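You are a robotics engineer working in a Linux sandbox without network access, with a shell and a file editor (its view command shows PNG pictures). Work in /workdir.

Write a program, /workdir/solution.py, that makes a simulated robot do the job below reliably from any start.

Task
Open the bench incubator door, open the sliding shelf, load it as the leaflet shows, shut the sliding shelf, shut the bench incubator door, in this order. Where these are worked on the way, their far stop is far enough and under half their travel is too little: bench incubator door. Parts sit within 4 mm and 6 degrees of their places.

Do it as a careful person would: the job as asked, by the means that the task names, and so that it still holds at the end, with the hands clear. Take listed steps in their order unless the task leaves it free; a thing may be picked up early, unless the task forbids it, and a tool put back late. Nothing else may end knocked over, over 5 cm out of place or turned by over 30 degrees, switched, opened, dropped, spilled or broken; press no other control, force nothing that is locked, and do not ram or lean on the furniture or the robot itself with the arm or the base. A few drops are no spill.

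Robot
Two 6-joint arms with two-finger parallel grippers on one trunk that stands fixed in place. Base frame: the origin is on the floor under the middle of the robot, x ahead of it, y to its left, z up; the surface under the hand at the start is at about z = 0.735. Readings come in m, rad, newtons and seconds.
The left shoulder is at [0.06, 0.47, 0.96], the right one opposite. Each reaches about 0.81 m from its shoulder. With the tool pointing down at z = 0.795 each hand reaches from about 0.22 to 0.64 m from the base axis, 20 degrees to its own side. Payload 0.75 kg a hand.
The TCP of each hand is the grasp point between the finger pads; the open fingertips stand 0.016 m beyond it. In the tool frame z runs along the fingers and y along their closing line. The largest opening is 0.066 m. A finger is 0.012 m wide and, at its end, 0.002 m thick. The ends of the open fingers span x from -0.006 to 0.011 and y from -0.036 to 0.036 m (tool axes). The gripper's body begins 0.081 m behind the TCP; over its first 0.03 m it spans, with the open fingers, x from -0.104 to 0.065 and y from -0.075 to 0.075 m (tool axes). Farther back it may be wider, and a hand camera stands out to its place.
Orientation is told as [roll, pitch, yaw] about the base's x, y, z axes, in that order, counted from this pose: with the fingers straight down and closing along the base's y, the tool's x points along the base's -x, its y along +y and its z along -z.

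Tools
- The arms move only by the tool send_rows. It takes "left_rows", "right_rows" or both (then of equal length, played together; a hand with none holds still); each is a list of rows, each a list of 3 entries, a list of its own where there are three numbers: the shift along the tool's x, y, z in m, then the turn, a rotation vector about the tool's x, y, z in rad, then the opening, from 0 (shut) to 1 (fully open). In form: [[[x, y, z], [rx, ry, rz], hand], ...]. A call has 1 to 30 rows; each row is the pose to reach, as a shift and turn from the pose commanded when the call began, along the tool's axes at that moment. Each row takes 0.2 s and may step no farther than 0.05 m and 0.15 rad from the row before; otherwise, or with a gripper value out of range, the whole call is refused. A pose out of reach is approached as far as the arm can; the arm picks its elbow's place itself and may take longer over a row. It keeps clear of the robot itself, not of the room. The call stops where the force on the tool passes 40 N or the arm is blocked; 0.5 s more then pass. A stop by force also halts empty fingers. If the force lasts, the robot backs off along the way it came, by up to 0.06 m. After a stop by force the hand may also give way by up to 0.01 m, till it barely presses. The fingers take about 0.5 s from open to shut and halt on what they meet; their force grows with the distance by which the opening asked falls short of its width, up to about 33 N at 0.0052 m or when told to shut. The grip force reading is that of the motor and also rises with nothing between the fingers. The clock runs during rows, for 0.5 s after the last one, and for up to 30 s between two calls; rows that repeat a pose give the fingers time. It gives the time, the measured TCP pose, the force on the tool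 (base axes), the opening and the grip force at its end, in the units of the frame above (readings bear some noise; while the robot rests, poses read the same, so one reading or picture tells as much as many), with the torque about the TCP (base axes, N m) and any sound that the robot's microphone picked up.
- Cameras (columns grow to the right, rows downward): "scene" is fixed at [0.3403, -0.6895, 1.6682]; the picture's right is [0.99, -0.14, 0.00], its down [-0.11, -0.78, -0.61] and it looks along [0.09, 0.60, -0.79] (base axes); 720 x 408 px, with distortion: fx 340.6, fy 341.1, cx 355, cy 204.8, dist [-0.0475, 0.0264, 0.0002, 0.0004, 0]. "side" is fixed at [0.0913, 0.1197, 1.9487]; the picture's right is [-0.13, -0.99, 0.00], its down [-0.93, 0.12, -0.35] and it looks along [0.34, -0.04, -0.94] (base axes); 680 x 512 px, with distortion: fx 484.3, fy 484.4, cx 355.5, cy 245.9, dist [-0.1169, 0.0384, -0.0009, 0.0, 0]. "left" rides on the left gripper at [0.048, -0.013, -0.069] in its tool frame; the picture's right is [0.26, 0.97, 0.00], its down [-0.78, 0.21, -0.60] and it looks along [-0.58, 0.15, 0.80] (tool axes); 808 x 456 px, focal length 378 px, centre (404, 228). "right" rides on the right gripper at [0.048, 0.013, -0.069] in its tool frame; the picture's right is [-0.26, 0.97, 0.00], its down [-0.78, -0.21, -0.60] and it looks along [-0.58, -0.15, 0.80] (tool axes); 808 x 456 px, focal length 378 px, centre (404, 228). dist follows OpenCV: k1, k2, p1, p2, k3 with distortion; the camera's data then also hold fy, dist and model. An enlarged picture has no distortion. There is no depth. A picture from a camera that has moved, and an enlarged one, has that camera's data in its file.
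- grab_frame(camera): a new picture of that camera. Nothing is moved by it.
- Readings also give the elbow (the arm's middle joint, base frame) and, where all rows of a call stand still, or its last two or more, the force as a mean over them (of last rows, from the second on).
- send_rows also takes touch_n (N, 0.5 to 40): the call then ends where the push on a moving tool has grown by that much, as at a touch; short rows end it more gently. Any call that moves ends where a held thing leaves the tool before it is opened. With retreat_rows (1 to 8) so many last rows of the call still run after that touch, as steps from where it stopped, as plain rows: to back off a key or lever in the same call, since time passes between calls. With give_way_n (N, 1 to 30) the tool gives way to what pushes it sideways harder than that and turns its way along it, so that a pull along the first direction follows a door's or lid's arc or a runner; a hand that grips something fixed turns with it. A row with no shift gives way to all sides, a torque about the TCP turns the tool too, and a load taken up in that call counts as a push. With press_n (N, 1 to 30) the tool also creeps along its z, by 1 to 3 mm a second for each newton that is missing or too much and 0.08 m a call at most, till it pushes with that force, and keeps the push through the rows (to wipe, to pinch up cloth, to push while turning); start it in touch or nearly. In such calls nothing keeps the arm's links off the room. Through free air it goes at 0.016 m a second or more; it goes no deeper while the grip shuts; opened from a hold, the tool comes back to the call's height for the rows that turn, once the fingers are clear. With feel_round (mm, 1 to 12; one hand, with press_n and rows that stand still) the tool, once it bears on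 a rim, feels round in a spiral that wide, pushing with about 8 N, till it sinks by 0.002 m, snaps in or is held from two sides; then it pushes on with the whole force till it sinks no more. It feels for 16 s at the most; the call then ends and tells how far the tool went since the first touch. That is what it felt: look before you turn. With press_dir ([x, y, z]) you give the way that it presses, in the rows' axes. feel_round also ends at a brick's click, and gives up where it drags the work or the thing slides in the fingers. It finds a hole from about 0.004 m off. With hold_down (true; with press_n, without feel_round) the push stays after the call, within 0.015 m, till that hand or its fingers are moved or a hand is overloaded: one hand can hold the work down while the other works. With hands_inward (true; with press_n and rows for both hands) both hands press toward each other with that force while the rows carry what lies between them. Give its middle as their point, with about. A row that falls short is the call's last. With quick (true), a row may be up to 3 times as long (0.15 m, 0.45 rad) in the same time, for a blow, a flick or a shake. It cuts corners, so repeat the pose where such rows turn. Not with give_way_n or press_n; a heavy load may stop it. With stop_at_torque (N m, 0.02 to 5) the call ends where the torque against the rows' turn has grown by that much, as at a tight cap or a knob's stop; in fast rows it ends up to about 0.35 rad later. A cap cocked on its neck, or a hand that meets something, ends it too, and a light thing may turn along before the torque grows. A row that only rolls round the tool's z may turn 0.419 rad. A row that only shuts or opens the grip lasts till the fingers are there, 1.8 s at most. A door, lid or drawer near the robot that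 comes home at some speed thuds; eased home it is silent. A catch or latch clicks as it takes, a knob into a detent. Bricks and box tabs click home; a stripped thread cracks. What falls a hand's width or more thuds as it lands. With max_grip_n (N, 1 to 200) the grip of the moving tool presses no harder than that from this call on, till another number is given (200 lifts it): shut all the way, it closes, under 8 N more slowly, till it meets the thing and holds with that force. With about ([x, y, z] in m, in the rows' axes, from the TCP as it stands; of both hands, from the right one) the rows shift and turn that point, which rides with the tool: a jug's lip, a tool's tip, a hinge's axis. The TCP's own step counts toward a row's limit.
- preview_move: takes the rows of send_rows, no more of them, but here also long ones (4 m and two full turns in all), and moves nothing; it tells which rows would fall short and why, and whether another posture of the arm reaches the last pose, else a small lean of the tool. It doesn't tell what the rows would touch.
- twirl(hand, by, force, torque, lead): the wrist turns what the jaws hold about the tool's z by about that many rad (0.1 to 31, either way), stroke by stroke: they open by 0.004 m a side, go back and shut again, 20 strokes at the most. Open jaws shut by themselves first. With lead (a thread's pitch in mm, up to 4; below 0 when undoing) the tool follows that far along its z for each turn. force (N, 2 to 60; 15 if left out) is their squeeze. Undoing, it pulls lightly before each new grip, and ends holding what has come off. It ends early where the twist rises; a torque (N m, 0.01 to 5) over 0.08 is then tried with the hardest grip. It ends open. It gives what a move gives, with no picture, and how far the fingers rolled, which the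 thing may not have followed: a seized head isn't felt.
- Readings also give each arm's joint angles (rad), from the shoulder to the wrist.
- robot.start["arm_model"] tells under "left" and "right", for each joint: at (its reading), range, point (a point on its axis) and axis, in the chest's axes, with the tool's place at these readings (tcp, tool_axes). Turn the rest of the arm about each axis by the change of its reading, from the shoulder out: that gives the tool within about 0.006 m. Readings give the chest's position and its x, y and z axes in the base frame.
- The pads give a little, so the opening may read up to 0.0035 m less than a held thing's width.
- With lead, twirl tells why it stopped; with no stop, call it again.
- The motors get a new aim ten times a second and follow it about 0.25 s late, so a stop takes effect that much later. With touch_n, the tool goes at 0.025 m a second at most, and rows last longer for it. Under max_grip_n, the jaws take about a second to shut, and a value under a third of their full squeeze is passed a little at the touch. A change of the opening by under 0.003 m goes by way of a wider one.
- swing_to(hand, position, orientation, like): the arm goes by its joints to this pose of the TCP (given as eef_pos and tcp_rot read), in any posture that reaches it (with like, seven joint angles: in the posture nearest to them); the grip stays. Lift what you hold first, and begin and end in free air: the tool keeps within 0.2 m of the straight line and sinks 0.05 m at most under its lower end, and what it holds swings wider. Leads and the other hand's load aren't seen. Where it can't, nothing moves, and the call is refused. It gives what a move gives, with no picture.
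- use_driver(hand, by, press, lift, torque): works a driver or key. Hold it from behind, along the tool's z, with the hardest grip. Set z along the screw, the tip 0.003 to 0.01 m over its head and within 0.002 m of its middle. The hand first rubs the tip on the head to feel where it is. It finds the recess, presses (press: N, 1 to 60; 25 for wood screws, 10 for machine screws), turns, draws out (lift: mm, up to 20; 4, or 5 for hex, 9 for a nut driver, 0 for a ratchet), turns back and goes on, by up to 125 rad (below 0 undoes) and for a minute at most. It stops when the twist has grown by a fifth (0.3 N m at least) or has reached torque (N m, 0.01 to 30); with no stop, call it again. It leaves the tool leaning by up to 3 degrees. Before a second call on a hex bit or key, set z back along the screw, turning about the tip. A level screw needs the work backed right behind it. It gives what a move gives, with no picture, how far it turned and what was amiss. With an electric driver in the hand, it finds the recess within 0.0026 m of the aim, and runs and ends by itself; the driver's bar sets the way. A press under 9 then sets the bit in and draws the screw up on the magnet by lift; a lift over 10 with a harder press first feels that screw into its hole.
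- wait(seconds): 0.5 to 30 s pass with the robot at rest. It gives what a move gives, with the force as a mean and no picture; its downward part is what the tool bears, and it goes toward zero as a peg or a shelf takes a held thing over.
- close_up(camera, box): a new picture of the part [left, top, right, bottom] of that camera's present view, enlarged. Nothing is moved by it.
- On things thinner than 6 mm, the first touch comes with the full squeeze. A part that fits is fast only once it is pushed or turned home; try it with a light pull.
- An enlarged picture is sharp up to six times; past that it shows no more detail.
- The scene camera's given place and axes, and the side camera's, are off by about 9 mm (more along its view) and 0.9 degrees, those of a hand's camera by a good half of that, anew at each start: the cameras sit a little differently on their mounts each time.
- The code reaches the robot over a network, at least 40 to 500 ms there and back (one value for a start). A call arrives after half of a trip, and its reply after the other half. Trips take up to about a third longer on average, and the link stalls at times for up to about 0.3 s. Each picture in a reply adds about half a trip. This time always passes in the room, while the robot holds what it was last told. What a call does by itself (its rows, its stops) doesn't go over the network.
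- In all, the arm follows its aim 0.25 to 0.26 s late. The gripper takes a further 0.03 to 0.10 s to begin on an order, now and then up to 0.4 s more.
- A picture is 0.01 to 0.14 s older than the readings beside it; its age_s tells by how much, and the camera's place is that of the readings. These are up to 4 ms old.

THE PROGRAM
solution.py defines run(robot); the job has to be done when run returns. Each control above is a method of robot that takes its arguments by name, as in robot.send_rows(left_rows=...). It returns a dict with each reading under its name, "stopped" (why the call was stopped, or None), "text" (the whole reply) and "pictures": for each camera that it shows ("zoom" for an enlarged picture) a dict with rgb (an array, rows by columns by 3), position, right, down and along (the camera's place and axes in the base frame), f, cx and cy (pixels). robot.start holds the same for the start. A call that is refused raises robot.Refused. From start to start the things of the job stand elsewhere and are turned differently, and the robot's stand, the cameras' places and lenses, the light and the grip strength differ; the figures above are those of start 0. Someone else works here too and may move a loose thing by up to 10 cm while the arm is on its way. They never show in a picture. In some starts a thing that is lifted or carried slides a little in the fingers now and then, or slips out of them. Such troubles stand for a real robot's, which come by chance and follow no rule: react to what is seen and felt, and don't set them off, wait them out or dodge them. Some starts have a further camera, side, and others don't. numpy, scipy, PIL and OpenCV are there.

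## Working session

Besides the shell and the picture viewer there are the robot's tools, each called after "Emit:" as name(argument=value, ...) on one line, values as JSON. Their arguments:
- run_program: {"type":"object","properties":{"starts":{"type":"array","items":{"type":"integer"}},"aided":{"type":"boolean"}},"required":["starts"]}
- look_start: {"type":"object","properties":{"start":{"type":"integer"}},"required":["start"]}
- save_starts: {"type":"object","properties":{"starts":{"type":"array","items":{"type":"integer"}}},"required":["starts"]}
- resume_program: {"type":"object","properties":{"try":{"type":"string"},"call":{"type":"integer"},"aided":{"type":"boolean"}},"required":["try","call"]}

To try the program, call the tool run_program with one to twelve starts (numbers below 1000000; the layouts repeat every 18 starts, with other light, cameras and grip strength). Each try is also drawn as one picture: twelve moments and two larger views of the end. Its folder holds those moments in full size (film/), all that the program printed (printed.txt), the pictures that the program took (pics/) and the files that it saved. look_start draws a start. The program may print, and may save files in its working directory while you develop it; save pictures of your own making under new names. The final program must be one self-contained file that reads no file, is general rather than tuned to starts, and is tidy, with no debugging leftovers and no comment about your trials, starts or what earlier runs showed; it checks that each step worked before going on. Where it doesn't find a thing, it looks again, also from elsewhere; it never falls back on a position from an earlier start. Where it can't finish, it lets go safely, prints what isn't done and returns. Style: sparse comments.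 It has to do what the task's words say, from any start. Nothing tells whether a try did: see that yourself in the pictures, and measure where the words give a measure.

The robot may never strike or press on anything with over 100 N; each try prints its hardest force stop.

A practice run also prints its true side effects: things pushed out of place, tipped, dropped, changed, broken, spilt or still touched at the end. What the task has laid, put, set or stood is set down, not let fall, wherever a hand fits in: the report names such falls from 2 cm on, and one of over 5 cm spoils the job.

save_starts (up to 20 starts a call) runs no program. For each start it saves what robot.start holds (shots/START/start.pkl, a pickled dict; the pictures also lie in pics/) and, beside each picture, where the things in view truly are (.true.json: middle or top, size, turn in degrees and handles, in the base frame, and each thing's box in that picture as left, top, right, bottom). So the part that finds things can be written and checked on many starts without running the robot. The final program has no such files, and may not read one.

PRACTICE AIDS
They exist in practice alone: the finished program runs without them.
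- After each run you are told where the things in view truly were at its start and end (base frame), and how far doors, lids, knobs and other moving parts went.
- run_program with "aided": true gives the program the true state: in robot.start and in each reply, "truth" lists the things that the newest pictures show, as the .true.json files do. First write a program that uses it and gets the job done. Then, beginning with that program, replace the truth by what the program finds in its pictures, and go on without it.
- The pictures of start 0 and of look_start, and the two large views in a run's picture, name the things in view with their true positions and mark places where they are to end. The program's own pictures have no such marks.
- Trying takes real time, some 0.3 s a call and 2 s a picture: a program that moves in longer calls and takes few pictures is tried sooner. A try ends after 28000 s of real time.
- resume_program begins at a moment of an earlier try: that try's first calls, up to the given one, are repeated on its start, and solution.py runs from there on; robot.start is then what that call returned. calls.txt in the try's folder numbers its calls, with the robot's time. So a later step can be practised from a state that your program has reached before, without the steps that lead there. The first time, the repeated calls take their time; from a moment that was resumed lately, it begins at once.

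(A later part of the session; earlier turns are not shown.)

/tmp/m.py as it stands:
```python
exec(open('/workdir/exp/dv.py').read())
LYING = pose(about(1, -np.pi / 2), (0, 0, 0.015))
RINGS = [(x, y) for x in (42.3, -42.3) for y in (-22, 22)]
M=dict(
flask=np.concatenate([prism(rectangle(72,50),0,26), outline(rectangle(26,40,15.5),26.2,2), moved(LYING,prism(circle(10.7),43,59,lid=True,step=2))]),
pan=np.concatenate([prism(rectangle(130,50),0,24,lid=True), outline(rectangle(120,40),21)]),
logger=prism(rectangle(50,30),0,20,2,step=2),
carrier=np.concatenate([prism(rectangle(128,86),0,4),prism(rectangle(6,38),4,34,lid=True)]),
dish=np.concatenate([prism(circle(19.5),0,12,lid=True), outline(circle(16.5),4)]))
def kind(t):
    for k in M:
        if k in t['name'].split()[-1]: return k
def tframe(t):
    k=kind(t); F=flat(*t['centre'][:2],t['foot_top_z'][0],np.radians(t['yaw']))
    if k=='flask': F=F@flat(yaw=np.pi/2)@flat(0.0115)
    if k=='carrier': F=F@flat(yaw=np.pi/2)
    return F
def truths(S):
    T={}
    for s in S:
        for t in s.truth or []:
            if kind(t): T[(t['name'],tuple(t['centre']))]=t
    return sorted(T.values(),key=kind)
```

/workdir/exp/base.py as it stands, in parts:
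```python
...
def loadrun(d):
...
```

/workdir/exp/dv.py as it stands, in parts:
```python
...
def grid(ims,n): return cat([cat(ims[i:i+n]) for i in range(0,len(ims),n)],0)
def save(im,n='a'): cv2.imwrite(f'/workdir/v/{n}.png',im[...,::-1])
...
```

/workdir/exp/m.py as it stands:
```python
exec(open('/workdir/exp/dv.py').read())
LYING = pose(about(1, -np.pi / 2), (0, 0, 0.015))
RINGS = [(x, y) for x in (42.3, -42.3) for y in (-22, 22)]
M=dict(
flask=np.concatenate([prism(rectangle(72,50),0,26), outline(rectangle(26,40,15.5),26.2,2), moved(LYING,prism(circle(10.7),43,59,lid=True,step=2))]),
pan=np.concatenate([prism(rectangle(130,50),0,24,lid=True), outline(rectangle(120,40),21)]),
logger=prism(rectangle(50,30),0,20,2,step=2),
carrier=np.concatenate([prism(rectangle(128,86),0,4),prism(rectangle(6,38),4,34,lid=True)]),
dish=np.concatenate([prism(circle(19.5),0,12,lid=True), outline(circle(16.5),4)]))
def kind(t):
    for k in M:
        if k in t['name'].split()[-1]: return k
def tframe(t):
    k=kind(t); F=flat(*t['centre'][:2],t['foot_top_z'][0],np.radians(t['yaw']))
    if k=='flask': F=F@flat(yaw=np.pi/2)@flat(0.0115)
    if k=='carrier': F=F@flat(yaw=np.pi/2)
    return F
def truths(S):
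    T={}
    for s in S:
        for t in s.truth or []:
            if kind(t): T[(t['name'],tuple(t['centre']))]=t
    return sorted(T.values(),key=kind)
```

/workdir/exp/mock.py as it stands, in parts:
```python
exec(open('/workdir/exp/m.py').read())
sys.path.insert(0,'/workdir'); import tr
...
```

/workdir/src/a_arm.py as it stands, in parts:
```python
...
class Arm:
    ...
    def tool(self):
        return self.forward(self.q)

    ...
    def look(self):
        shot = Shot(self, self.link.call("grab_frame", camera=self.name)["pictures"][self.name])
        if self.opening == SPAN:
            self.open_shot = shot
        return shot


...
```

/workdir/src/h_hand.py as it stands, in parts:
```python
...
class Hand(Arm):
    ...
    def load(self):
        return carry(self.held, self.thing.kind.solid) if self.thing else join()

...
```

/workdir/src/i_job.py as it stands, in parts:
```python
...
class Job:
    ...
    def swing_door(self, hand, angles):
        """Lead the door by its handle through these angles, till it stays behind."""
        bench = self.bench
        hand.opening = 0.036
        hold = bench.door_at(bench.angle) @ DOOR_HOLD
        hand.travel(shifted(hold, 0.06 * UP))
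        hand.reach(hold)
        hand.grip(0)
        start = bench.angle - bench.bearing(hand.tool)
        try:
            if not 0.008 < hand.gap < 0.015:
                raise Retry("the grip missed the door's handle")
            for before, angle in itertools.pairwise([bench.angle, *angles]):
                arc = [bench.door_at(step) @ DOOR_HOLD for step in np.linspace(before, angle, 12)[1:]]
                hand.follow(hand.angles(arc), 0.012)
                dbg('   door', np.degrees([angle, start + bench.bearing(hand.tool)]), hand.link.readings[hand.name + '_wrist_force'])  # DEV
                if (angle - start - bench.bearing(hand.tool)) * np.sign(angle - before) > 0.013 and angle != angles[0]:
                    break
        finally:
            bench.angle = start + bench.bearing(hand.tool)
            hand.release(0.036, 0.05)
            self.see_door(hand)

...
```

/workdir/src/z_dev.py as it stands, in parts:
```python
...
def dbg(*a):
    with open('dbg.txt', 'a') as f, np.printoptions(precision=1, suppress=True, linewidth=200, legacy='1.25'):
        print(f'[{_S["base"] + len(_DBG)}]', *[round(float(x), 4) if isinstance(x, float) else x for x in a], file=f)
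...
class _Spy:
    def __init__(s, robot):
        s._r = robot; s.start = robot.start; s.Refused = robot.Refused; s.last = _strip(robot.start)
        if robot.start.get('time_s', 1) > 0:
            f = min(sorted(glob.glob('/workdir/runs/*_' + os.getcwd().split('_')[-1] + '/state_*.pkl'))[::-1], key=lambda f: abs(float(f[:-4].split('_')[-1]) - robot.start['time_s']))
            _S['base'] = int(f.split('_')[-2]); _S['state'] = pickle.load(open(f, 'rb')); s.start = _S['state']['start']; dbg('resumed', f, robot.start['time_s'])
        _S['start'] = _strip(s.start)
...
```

Emit:
run_program(starts=[4,6,17], aided=true)

```text
start 4: the program ran to its end; ended at 731 s after 340 calls; force stops 2, the hardest at 40 N; side effects: bi pan is still touched; bi door is still touched; picture: runs/019_start4/film.png
truly, at the start (base frame, m): bench incubator door middle [0.498, 0.061, 0.871], turned to 0.0 degrees (shut 0.0, open 150.0); sliding shelf middle [0.628, 0.047, 0.824], slid to 0.0 (shut 0.0, open 0.235); orange-capped flask middle [0.328, 0.451, 0.772], turned -90.0 degrees; blue-capped flask middle [0.324, 0.371, 0.772], turned -94.0 degrees; orange-capped flask middle [0.324, 0.285, 0.772], turned -88.0 degrees; blue-capped flask middle [0.452, 0.455, 0.772], turned -92.0 degrees; blue-capped flask middle [0.45, 0.372, 0.772], turned 99.0 degrees; orange-capped flask middle [0.449, 0.295, 0.772], turned -93.0 degrees; dish carrier middle [0.505, -0.228, 0.752], turned 42.0 degrees; small culture dish middle [0.352, -0.025, 0.741], turned -68.0 degrees; small culture dish middle [0.411, -0.348, 0.741], turned -27.0 degrees; small culture dish middle [0.288, -0.282, 0.741], turned -40.0 degrees; small culture dish middle [0.486, -0.395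, 0.741], turned 15.0 degrees; wick pan middle [0.383, 0.086, 0.747], turned -58.0 degrees; temperature logger middle [0.329, -0.396, 0.745], turned -68.0 degrees
truly, at the end (base frame, m): bench incubator door middle [0.326, -0.095, 0.871], turned to 79.7 degrees (shut 0.0, open 150.0); sliding shelf middle [0.495, 0.047, 0.824], slid to 0.1332 (shut 0.0, open 0.235); deck of the sliding shelf top [0.499, 0.05, 0.823], turned -90.0 degrees; orange-capped flask middle [0.328, 0.451, 0.772], turned -90.0 degrees; blue-capped flask middle [0.324, 0.371, 0.772], turned -94.0 degrees; orange-capped flask middle [0.257, 0.566, 0.748], turned 45.0 degrees; blue-capped flask middle [0.452, 0.455, 0.772], turned -92.0 degrees; blue-capped flask middle [0.45, 0.372, 0.772], turned 99.0 degrees; orange-capped flask middle [0.449, 0.295, 0.772], turned -93.0 degrees; dish carrier middle [0.505, -0.228, 0.752], turned 42.0 degrees; small culture dish middle [0.412, 0.552, 0.741], turned 127.0 degrees; small culture dish middle [0.411, -0.348, 0.741], turned -27.0 degrees; small culture dish middle [0.288, -0.282, 0.741], turned -40.0 degrees; small culture dish middle [0.486, -0.395, 0.741], turned 15.0 degrees; wick pan middle [0.33, 0.603, 0.747], turned -67.0 degrees; temperature logger middle [0.329, -0.396, 0.745], turned -68.0 degrees
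truly, parts that move: bench incubator door turns from 0 (shut) to 150 (open) degrees: 0 at the start, 0 to 79.8 on the way, 79.7 at the end; sliding shelf slides from 0 (shut) to 235 (open) mm: 0 at the start, 0 to 199.2 on the way, 133.2 at the end; light switch rocker turns from -7 (shut) to 7 (open) degrees: 7 at the start, 7 to 7 on the way, 7 at the end
Stopped while loading a pan: the left arm was stopped: stopped in row 2 (left hand): the force on the tool passed its limit at 40 N (the readings are from after the stop); the commanded pose is now the measured one. Not done: loading a pan, loading a logger, loading a carrier, loading a dish, loading a dish, loading a dish, loading a dish, loading a orange flask, loading a orange flask, loading a orange flask, loading a blue flask, loading a blue flask, loading a blue flask, shutting the shelf, shutting the door, clearing the hands

start 6: the program ran to its end; ended at 1085 s after 652 calls; force stops 0; side effects: bi pan is still touched; bi door is still touched; picture: runs/019_start6/film.png
truly, at the start (base frame, m): bench incubator door middle [0.498, 0.061, 0.871], turned to 0.0 degrees (shut 0.0, open 150.0); sliding shelf middle [0.628, 0.047, 0.824], slid to 0.0 (shut 0.0, open 0.235); orange-capped flask middle [0.327, 0.449, 0.772], turned -93.0 degrees; blue-capped flask middle [0.324, 0.371, 0.772], turned -94.0 degrees; orange-capped flask middle [0.304, 0.294, 0.772], turned -102.0 degrees; blue-capped flask middle [0.446, 0.451, 0.772], turned -93.0 degrees; blue-capped flask middle [0.452, 0.369, 0.772], turned -86.0 degrees; orange-capped flask middle [0.48, 0.296, 0.772], turned -95.0 degrees; dish carrier middle [0.463, 0.064, 0.752], turned -71.0 degrees; small culture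 dish middle [0.368, -0.074, 0.741], turned -3.0 degrees; small culture dish middle [0.541, -0.282, 0.741], turned 65.0 degrees; small culture dish middle [0.593, -0.17, 0.741], turned -50.0 degrees; small culture dish middle [0.298, -0.4, 0.741], turned -136.0 degrees; wick pan middle [0.459, -0.166, 0.747], turned -171.0 degrees; temperature logger middle [0.363, -0.307, 0.745], turned -48.0 degrees; leaflet middle [0.707, 0.473, 0.868], turned -82.0 degrees
truly, at the end (base frame, m): bench incubator door middle [0.326, -0.096, 0.871], turned to 79.9 degrees (shut 0.0, open 150.0); sliding shelf middle [0.427, 0.047, 0.824], slid to 0.2009 (shut 0.0, open 0.235); deck of the sliding shelf top [0.431, 0.05, 0.823], turned -90.0 degrees; orange-capped flask middle [0.327, 0.449, 0.772], turned -93.0 degrees; blue-capped flask middle [0.324, 0.371, 0.772], turned -94.0 degrees; orange-capped flask middle [0.365, 0.602, 0.748], turned 90.0 degrees; blue-capped flask middle [0.446, 0.451, 0.772], turned -93.0 degrees; blue-capped flask middle [0.452, 0.369, 0.772], turned -86.0 degrees; orange-capped flask middle [0.48, 0.296, 0.772], turned -95.0 degrees; dish carrier middle [0.256, 0.578, 0.752], turned -180.0 degrees; small culture dish middle [0.418, 0.55, 0.741], turned 162.0 degrees; small culture dish middle [0.541, -0.282, 0.741], turned 65.0 degrees; small culture dish middle [0.593, -0.17, 0.741], turned -50.0 degrees; small culture dish middle [0.298, -0.4, 0.741], turned -136.0 degrees; wick pan middle [0.461, -0.221, 0.747], turned 23.0 degrees; temperature logger middle [0.363, -0.307, 0.745], turned -48.0 degrees
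truly, parts that move: bench incubator door turns from 0 (shut) to 150 (open) degrees: 0 at the start, 0 to 80 on the way, 79.9 at the end; sliding shelf slides from 0 (shut) to 235 (open) mm: 0 at the start, 0 to 202.4 on the way, 200.9 at the end
Stopped while loading a pan: the pan met something on its way down. Not done: loading a pan, loading a logger, loading a carrier, loading a dish, loading a dish, loading a dish, loading a dish, loading a orange flask, loading a orange flask, loading a orange flask, loading a blue flask, loading a blue flask, loading a blue flask, shutting the shelf, shutting the door, clearing the hands

start 17: the program ran to its end; ended at 505 s after 223 calls; force stops 0; side effects: bi door is still touched; picture: runs/019_start17/film.png
truly, at the start (base frame, m): bench incubator door middle [0.498, 0.061, 0.871], turned to 0.0 degrees (shut 0.0, open 150.0); sliding shelf middle [0.628, 0.047, 0.824], slid to 0.0 (shut 0.0, open 0.235); deck of the sliding shelf top [0.632, 0.05, 0.823], turned -90.0 degrees; orange-capped flask middle [0.338, 0.448, 0.772], turned -90.0 degrees; blue-capped flask middle [0.31, 0.366, 0.772], turned 94.0 degrees; orange-capped flask middle [0.324, 0.285, 0.772], turned -88.0 degrees; blue-capped flask middle [0.452, 0.455, 0.772], turned -92.0 degrees; blue-capped flask middle [0.451, 0.375, 0.772], turned -93.0 degrees; orange-capped flask middle [0.442, 0.304, 0.772], turned -86.0 degrees; dish carrier middle [0.414, -0.124, 0.752], turned -111.0 degrees; small culture dish middle [0.36, 0.1, 0.741], turned 8.0 degrees; small culture dish middle [0.516, -0.258, 0.741], turned -76.0 degrees; small culture dish middle [0.441, -0.247, 0.741], turned -126.0 degrees; small culture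 dish middle [0.353, 0.014, 0.741], turned -44.0 degrees; wick pan middle [0.468, 0.029, 0.747], turned 124.0 degrees; temperature logger middle [0.394, -0.323, 0.745], turned 8.0 degrees
truly, at the end (base frame, m): bench incubator door middle [0.326, -0.097, 0.871], turned to 80.1 degrees (shut 0.0, open 150.0); sliding shelf middle [0.426, 0.047, 0.824], slid to 0.2024 (shut 0.0, open 0.235); deck of the sliding shelf top [0.43, 0.05, 0.823], turned -90.0 degrees; orange-capped flask middle [0.338, 0.448, 0.772], turned -90.0 degrees; blue-capped flask middle [0.31, 0.366, 0.772], turned 94.0 degrees; orange-capped flask middle [0.37, 0.605, 0.748], turned 113.0 degrees; blue-capped flask middle [0.452, 0.455, 0.772], turned -92.0 degrees; blue-capped flask middle [0.451, 0.375, 0.772], turned -93.0 degrees; orange-capped flask middle [0.442, 0.304, 0.772], turned -86.0 degrees; dish carrier middle [0.339, -0.228, 0.752], turned -90.0 degrees; small culture dish middle [0.4, 0.55, 0.741], turned 68.0 degrees; small culture dish middle [0.516, -0.258, 0.741], turned -76.0 degrees; small culture dish middle [0.441, -0.247, 0.741], turned -126.0 degrees; small culture dish middle [0.459, 0.551, 0.741], turned 167.0 degrees; wick pan middle [0.468, 0.029, 0.747], turned 124.0 degrees; temperature logger middle [0.394, -0.323, 0.745], turned 8.0 degrees
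truly, parts that move: bench incubator door turns from 0 (shut) to 150 (open) degrees: 0 at the start, 0 to 80.2 on the way, 80.1 at the end; sliding shelf slides from 0 (shut) to 235 (open) mm: 0 at the start, 0 to 202.4 on the way, 202.4 at the end
Stopped while loading a pan: there is no way to move the pan. Not done: loading a pan, loading a logger, loading a carrier, loading a dish, loading a dish, loading a dish, loading a dish, loading a orange flask, loading a orange flask, loading a orange flask, loading a blue flask, loading a blue flask, loading a blue flask, shutting the shelf, shutting the door, clearing the hands
```

```bash
cd /workdir; ./lg 019_start4 | sed -n '/STEP 1/,$p' | grep -v ' reach\| door \| fit ' | cut -c1-190; echo; ./lg 019_start6 | sed -n '/STEP 1/,$p' | grep -v ' reach\| door \| fit \| shelf ' | cut -c1-190 | head -50; ./lg 019_start17 | grep 'MOVE\|RETRY\|STEP\|MISS\|SEEK' | uniq | head -20
```

```text
[81] MOVE dish left 51 (38.5, 0, 11, 0.3, 0, 0.0, 0.0) [356.5 -24.9] (([415., 550.]), 0.0)
[90] gripped dish 0.0376 0.0385
[92] load dish 0.67 85 [0.7 0.4 0.4 -0.3 21.7 -0.1] 0.0376 [0.2, 0.2, -0.8] 0.0deg tilt0
[97] MISSES? blue flask 0.24 42 [-0.1 0.1 0.1] [-0.6, 0.2, 0.5] 0.1deg tilt0
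[97] load dish 0.44 85 [0.2 -0.1 -0. -0.3 -39.9 -0.1] 0.0376 [-0.2, -0.7, -0.4] 0.0deg tilt1
[99] down -0.2171
[102] MOVE pan left 38 (50, 0, 12, 0, 0, 0.0, 0.0) [387.7 86.3] (([375., 600.]), 0.39)
[112] gripped pan 0.0494 0.05
[114] load pan 0.74 74 [-1.4 0.7 1.7 0.4 -25. -3.5] 0.0494 [0.2, -0.4, -1.9] -0.3deg tilt0
[120] load pan 0.74 77 [-1.9 0.1 -0.8 -0.2 38.2 -6.1] 0.0494 [1.9, 1.2, -1.1] 0.2deg tilt1
[122] down -1.2421
[125] MOVE orange flask left 52 (50, 0, 14, 0, 1, 0.0, 0.0) [340. 285.4] (([255., 575.]), 2.36)
[134] gripped orange flask 0.0488 0.05
[136] load orange flask 0.57 177 [-0.5 0.3 0.2 -2.2 4.1 -6.8] 0.0488 [-0.1, -0.1, 0.5] -0.4deg tilt0
[142] load orange flask 0.53 177 [-0.1 0. 0.1 -0.7 -2. 0.4] 0.0488 [-0.3, -0.7, -0.6] 0.3deg tilt0
[144] down -0.207
[178] ==== STEP 3 making room for the shelf t 416.9 cpu 41
[179] ==== STEP 4 opening the shelf t 418.6 cpu 41
[188] shelf 0.193 0.1955 [7.3, -18.1, -8.1]
[189] shelf 0.198 0.1976 [13.3, -21.6, -10.3]
[190] shelf 0.202 0.1983 [19.0, -23.5, -12.8]
[201] see shelf 3 0.39 1377 [-1.4 0.3 0.1 -0. 0. 0.5] [-0.7 0.3 -0.5] [79.8, 0.199]
[202] ==== STEP 5 loading a pan t 473.1 cpu 42
[202] MOVE pan left 11 (50, 0, 12, 0, 0, 0.0, 0.0) [372.8 600.6] (([421.3, 139.6]), 1.57)
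[209] gripped pan 0.0497 0.05
[211] load pan 0.71 76 [-2.3 0.6 1.8 -0.2 1.5 -4.6] 0.0497 [2.4, 0.8, -2.4] 0.0deg tilt0
[216] load pan 0.74 74 [3.3 -0.5 -2.4 -0.7 1.8 2.3] 0.0497 [0.3, -0.5, 0.6] 0.8deg tilt1
[219] down 1.0717
[222] MOVE pan left 0 (2.4, 64, 23, 0.52, 1, 1.6, 0.0) [423.1 140.6] None
[232] gripped pan 0.0025 0.0024
[234] load pan 0.82 42 [-1.8 0.1 0.1 -32. 55.6 4.8] 0.0026 [-0.1, -1.5, 0.8] 0.5deg tilt2
[234] !!!! RETRY the hand has no room to set the pan down as it is held
[237] load pan 0.86 42 [-0. -0. 0.1 -22.3 -2.8 9.4] 0.0026 [-0.7, -1.2, 0.7] -0.2deg tilt4
[243] load pan 0.74 41 [0.4 -0.1 -0.5 -2. -42.2 9.2] 0.0026 [0.4, -1.4, 0.4] 0.4deg tilt4
[245] down -0.4113
[249] MOVE pan left 9 (50, 0, 12, 0, 0, 0.0, 0.0) [375. 601.6] (([421.3, 139.6]), 1.57)
[257] gripped pan 0.0495 0.05
[259] load pan 0.74 73 [-2.3 0.7 0.5 0.6 11.4 -4.9] 0.0495 [1.3, 0.5, -1.4] 0.6deg tilt0
[264] load pan 0.81 73 [0.8 -0. -0.2 0.4 -7.2 -0.6] 0.0495 [-0.6, 1.2, -1.3] 0.2deg tilt1
[266] down -0.108
[269] MOVE pan left 0 (2.4, 64, 23, 0.52, 1, 1.6, 0.0) [420.2 138.9] None
[279] gripped pan 0.002 0.0024
[281] load pan 0.83 40 [-0.7 0.2 -0.5 -22.3 12.9 7.3] 0.0019 [-1.2, -1.6, 1.1] 0.2deg tilt2
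[283] load pan 0.83 42 [-1. -0.1 0.9 -29. 44.4 48.9] 0.0027 [-0.2, -1.1, 1.3] 0.8deg tilt3
[284] REPLY ['stopped in row 6 (left hand): the force on the tool passed its limit at 40 N (the readings are from after the stop); the commanded pose is now the measured one']
[284] !!!! RETRY the left arm was stopped: stopped in row 6 (left hand): the force on the tool passed its limit at 40 N (the readings are from after the stop); the commanded pose is now the 
[288] load pan 0.72 41 [1. -0.2 -0.2 -2.1 -52.9 -38.1] 0.0025 [0.2, -0.6, -0.6] 0.0deg tilt5
[295] load pan 0.78 41 [-0.2 -0. -0.3 -0.9 -9.1 9.4] 0.0025 [-0.1, -1.7, -0.2] -0.7deg tilt1
[297] down -0.5892
[301] MOVE pan left 9 (50, 0, 12, 0, 0, 0.0, 0.0) [373.9 600.7] (([421.3, 139.6]), 1.57)
[308] gripped pan 0.0494 0.05
[310] load pan 0.76 74 [-2.2 0.7 1. 0.5 12.7 -2.6] 0.0494 [2.3, 1.0, -1.4] 0.3deg tilt0
[316] load pan 0.7 72 [2.3 -0.1 -0.4 0.3 -53.5 6.] 0.0494 [-0.3, -0.7, -0.4] -0.3deg tilt3
[319] down 19.4173
[319] !!!! RETRY the pan met something on its way down
[322] load pan 0.41 71 [-1.2 -0.1 -2.8 -0.4 -170.6 0.3] 0.0494 [0.0, -1.8, 2.0] 0.4deg tilt15
[327] load pan 0.64 69 [2.3 1.4 -1. 1.2 -71.4 -0.9] 0.0495 [1.5, -0.0, 8.9] 0.1deg tilt5
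[330] down 8.0476
[330] !!!! RETRY the pan met something on its way down
[333] load pan 0.61 69 [0.2 -0.1 0.9 1.8 -31.8 -1.7] 0.0495 [1.0, -0.0, 7.1] -0.5deg tilt0
[336] load pan 0.58 69 [-0.1 0.2 -1.6 0.8 43.4 2.6] 0.0495 [1.3, -1.0, 8.8] -0.3deg tilt2
[339] REPLY ['stopped in row 2 (left hand): the force on the tool passed its limit at 40 N (the readings are from after the stop); the commanded pose is now the measured one']
[339] !!!! RETRY the left arm was stopped: stopped in row 2 (left hand): the force on the tool passed its limit at 40 N (the readings are from after the stop); the commanded pose is now the 
[340] ==== STEP 6 END t 730.8 cpu 50
[340] cpu 49.9432

[81] MOVE dish left 51 (38.5, 0, 11, 0.45, 0, 0.0, 0.0) [367. -75.2] (([415., 550.]), 0.0)
[88] gripped dish 0.0375 0.0385
[90] load dish 0.64 86 [0.1 0.1 -0.4 -0.5 14.9 -0.3] 0.0375 [-1.8, -2.4, -0.6] 0.0deg tilt0
[95] load dish 0.43 85 [0.1 -0.1 -0.3 -0.1 -29.5 -0.] 0.0375 [0.5, -1.8, -0.5] 0.0deg tilt2
[97] down -0.8485
[100] MOVE pan right 192 (50, 0, 12, 0, 0, 0.0, 0.0) [457.5 -166.8] (([455., -250.]), 0.39)
[109] gripped pan 0.0492 0.05
[111] load pan 0.75 78 [-0.6 0.2 0.8 -0.2 8.7 -1.2] 0.0492 [-1.3, -0.2, -1.3] 0.5deg tilt1
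[116] load pan 0.84 79 [0.2 -0.7 0.6 -0. -13. 2.7] 0.0492 [0.6, 0.2, -1.1] 0.3deg tilt1
[118] down -0.9191
[121] MOVE orange flask left 29 (50, 0, 14, 0, 1, 0.0, 0.0) [314.5 290.2] (([355., 600.]), 3.14)
[133] gripped orange flask 0.0491 0.05
[135] load orange flask 0.6 176 [-0.2 -0.1 -1.1 -0.9 -10.4 2.2] 0.0491 [0.0, -2.3, -0.0] 0.3deg tilt1
[140] load orange flask 0.57 176 [0.1 -0. -0.1 -1.1 1.2 0.9] 0.0491 [-0.2, -1.8, -0.3] 0.1deg tilt0
[142] down -0.2151
[174] MOVE carrier left 30 (6, 0, 20, 0.5, 0, 1.6, 0.0) [461. 63.3] (([255., 575.]), 1.57)
[182] gripped carrier 0.005 0.006
[184] load carrier 0.59 80 [1. 0.2 -0. -1. 6.3 -0.3] 0.005 [-1.4, -2.2, 0.8] -0.3deg tilt0
[189] load carrier 0.56 80 [-0.2 -0.1 0.1 0.9 0.9 -0.7] 0.005 [1.1, -1.5, 1.5] 0.3deg tilt1
[192] down 0.9725
[220] ==== STEP 5 loading a pan t 468.8 cpu 47
[220] MOVE pan right 194 (50, 0, 12, 0, 0, 0.0, 0.0) [456.2 -246.9] (([355., -200.]), 0.39)
[227] gripped pan 0.0496 0.05
[229] load pan 0.84 80 [-1.7 -0.5 1. -0.7 3.2 4.3] 0.0496 [0.7, -0.0, -2.0] -0.3deg tilt0
[233] load pan 0.86 81 [-0.3 -0. 0. -0.2 2.9 0.8] 0.0496 [0.9, 0.6, -1.8] 0.5deg tilt0
[235] down -1.4379
[238] MOVE pan right 195 (50, 0, 12, 0, 0, 0.0, 0.0) [353.1 -200.] (([455., -225.]), 1.18)
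[245] gripped pan 0.0496 0.05
[247] MISSES? logger 0.33 104 [-0.1 0.1 0.1] [-0.9, -0.5, 0.7] -0.4deg tilt0
[247] load pan 0.82 79 [-1.2 -0.5 1.8 -1.1 -2.7 4.7] 0.0496 [0.5, 0.8, -1.3] -0.3deg tilt0
[251] load pan 0.72 81 [-0.7 -0. 0.2 -0.5 3.4 3.1] 0.0496 [-0.8, -0.8, -2.5] 0.4deg tilt0
[253] down -0.4475
[256] MOVE pan right 194 (50, 0, 12, 0, 0, 0.0, 0.0) [456.2 -223.5] (([395., -200.]), 1.18)
[263] gripped pan 0.0495 0.05
[265] load pan 0.58 79 [0.2 -0.5 1.7 1. -19.2 7.8] 0.0495 [-0.6, 0.0, -2.4] -0.1deg tilt0
[268] load pan 0.73 78 [-0.9 -0.1 -0.6 1.2 21.2 1.3] 0.0495 [-1.1, -0.2, -1.2] -0.4deg tilt1
[270] down -0.8265
[273] MOVE pan right 193 (50, 0, 12, 0, 0, 0.0, 0.0) [394.4 -198.9] (([455., -225.]), 1.18)
[282] gripped pan 0.0495 0.05
[284] load pan 0.74 78 [-1. -0.5 1.5 0.7 4.3 0.7] 0.0495 [-0.7, -0.9, -1.6] -0.1deg tilt0
[287] load pan 0.69 79 [-0.2 -0.1 0.1 1. -0.1 1.1] 0.0495 [-0.9, -0.9, -2.2] -0.3deg tilt0
[289] down -1.7853
[292] MOVE pan right 195 (50, 0, 12, 0, 0, 0.0, 0.0) [454.1 -226.6] (([395., -200.]), 1.18)
[299] gripped pan 0.0495 0.05
[301] load pan 0.66 77 [-0.5 -0.5 0.9 0.5 2.4 7.2] 0.0495 [-0.3, -0.6, -2.6] -0.2deg tilt0
[304] load pan 0.77 78 [-0.4 -0. 0. 0.8 4.8 1.5] 0.0495 [-1.0, -0.3, -2.1] -0.3deg tilt0
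[306] down -0.8591
[309] MOVE pan right 193 (50, 0, 12, 0, 0, 0.0, 0.0) [395.4 -199.1] (([455., -225.]), 1.18)
[318] gripped pan 0.0495 0.05
[320] load pan 0.69 77 [1.5 -0.3 0.2 0.2 -11.5 -0.6] 0.0496 [0.6, 0.5, -0.9] 0.2deg tilt1
[1] ==== STEP 0 looking over the bench t 1.2 cpu 0
[81] ==== STEP 1 making room for the door t 194.1 cpu 29
[81] MOVE dish left 47 (38.5, 0, 10, 0, 0, 0.0, 0.0) [355.8 98.5] (([395., 550.]), 0.0)
[101] MOVE dish left 46 (38.5, 0, 10, 0, 0, 0.0, 0.0) [348.3 13.4] (([455., 550.]), 0.0)
[123] MOVE carrier right 61 (6, 0, 20, 0, 0, 1.6, 0.0) [408.7 -124.4] (([335., -225.]), 0.0)
[141] MOVE orange flask left 33 (50, 8, 14, 0, 1, 0.0, 0.0) [330.6 283.7] (([355., 600.]), -2.75)
[163] ==== STEP 2 opening the door t 375.4 cpu 45
[192] ==== STEP 3 making room for the shelf t 438.9 cpu 46
[193] ==== STEP 4 opening the shelf t 442.7 cpu 49
[214] ==== STEP 5 loading a pan t 493.6 cpu 49
[214] MOVE pan left 3313 (50, -30, 12, -0.5, 0, 0.0, 0.0) [463.2 27.5] (([409.1, 137.7]), 1.57)
[214] !!!! RETRY there is no way to move the pan
[216] MOVE pan left 3313 (50, -30, 12, -0.5, 0, 0.0, 0.0) [463.2 27.5] (([409.1, 137.7]), 1.57)
[216] !!!! RETRY there is no way to move the pan
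[218] MOVE pan left 3313 (50, -30, 12, -0.5, 0, 0.0, 0.0) [463.2 27.5] (([409.1, 137.7]), 1.57)
[218] !!!! RETRY there is no way to move the pan
[220] MOVE pan left 3313 (50, -30, 12, -0.5, 0, 0.0, 0.0) [463.2 27.5] (([409.1, 137.7]), 1.57)
[220] !!!! RETRY there is no way to move the pan
[222] MOVE pan left 3313 (50, -30, 12, -0.5, 0, 0.0, 0.0) [463.2 27.5] (([409.1, 137.7]), 1.57)
[222] !!!! RETRY there is no way to move the pan
```

```bash
cd /workdir; export OMP_NUM_THREADS=1; cat > exp/tc.py <<'E'
# tc.py RUN first last : per-call hand poses/forces and montage of pictures
exec(open('/workdir/exp/m.py').read())
d=sys.argv[1]; a,b=int(sys.argv[2]),int(sys.argv[3]); A,S=load(d); st,L=loadrun('/workdir/runs/'+d)
base=int(open(f'/workdir/runs/{d}/dbg.txt').read().split(']')[0][1:]); base*=base>1
np.set_printoptions(precision=0)
for n in range(a,b+1):
    e=L[n-1-base]; h='right' if 'right' in str(e['args'])[:30] else 'left'; arm=A[h=='right']; arm.link.readings=e['read']
    if e['name']=='grab_frame': print(n,'pic',[t['now'] for t in e['reply'].get('truth') or [] if 'now' in t])
    else: print(n,e['name'][:5],h[0],arm.tool[:3,3]*1e3,arm.tool[:3,2]*100,np.array(e['read'][h+'_wrist_force']),round(arm.gap*1e3,1))
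ims=[cv2.putText(cv2.resize(s.rgb,None,fx=.6,fy=.6,interpolation=cv2.INTER_AREA),str(s.call+base),(4,16),0,.6,(0,255,0)) for s in S if a<=s.call+base<=b]
if ims: save(grid(ims[:9],3))
E
python3 exp/tc.py 019_start4 279 296
```

```text
279 send_ l [432. 202. 861.] [ 51.  -1. -86.] [-5.  7. 12.] 2.0
280 send_ l [431. 202. 865.] [ 49.   0. -87.] [  1.   1. -12.] 1.9
281 pic [79.8, 0.1977]
282 send_ l [482. 199. 869.] [ 50.   6. -86.] [-16.  11.  -1.] 2.7
283 pic [79.8, 0.1534]
284 send_ l [499. 194. 861.] [ 50.   7. -86.] [ 1. -2.  0.] 2.5
285 swing l [499. 194. 861.] [ 50.   6. -86.] [-6.  6. -3.] 2.5
286 send_ l [499. 194. 861.] [ 50.   6. -86.] [-4.  4. -3.] 2.5
287 send_ l [491. 198. 885.] [ 50.   7. -87.] [ 15. -11.  -8.] 2.5
288 pic [79.8, 0.1386]
289 send_ l [481. 197. 902.] [ 50.   7. -86.] [ 15. -12.  -6.] 2.5
290 send_ l [482. 198. 931.] [ 50.   6. -86.] [ -1.  -1. -12.] 2.5
291 send_ l [479. 184. 950.] [ 50.  -5. -86.] [ 15. -15.  -3.] 2.5
292 send_ l [ 473.  178. 1028.] [ 50.  -5. -86.] [  2.  -0. -12.] 2.5
293 send_ l [ 314.  556. 1020.] [ -5.  51. -86.] [14. -1. -1.] 2.5
294 send_ l [310. 585. 801.] [-15.  49. -86.] [ 5. -2.  4.] 2.5
295 pic [79.7, 0.1386]
296 send_ l [309. 584. 776.] [-15.  48. -86.] [ 2. -2.  7.] 2.5
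```

```bash
cd /workdir; wc -l src/*; ls; ls runs | tail
```

```text
  293 src/a_arm.py
   85 src/b_solid.py
  194 src/c_vision.py
  125 src/d_calib.py
  107 src/e_scene.py
   81 src/f_find.py
  305 src/g_plan.py
  203 src/h_hand.py
  295 src/i_job.py
   78 src/z_dev.py
 1766 total
ed.py
exp
lg
mk.sh
mont.py
pics
runs
shots
solution.py
src
start0
tr.py
v
015_start7
016_start4
017_start4
018_start0
018_start17
018_start4
018_start6
019_start17
019_start4
019_start6
```

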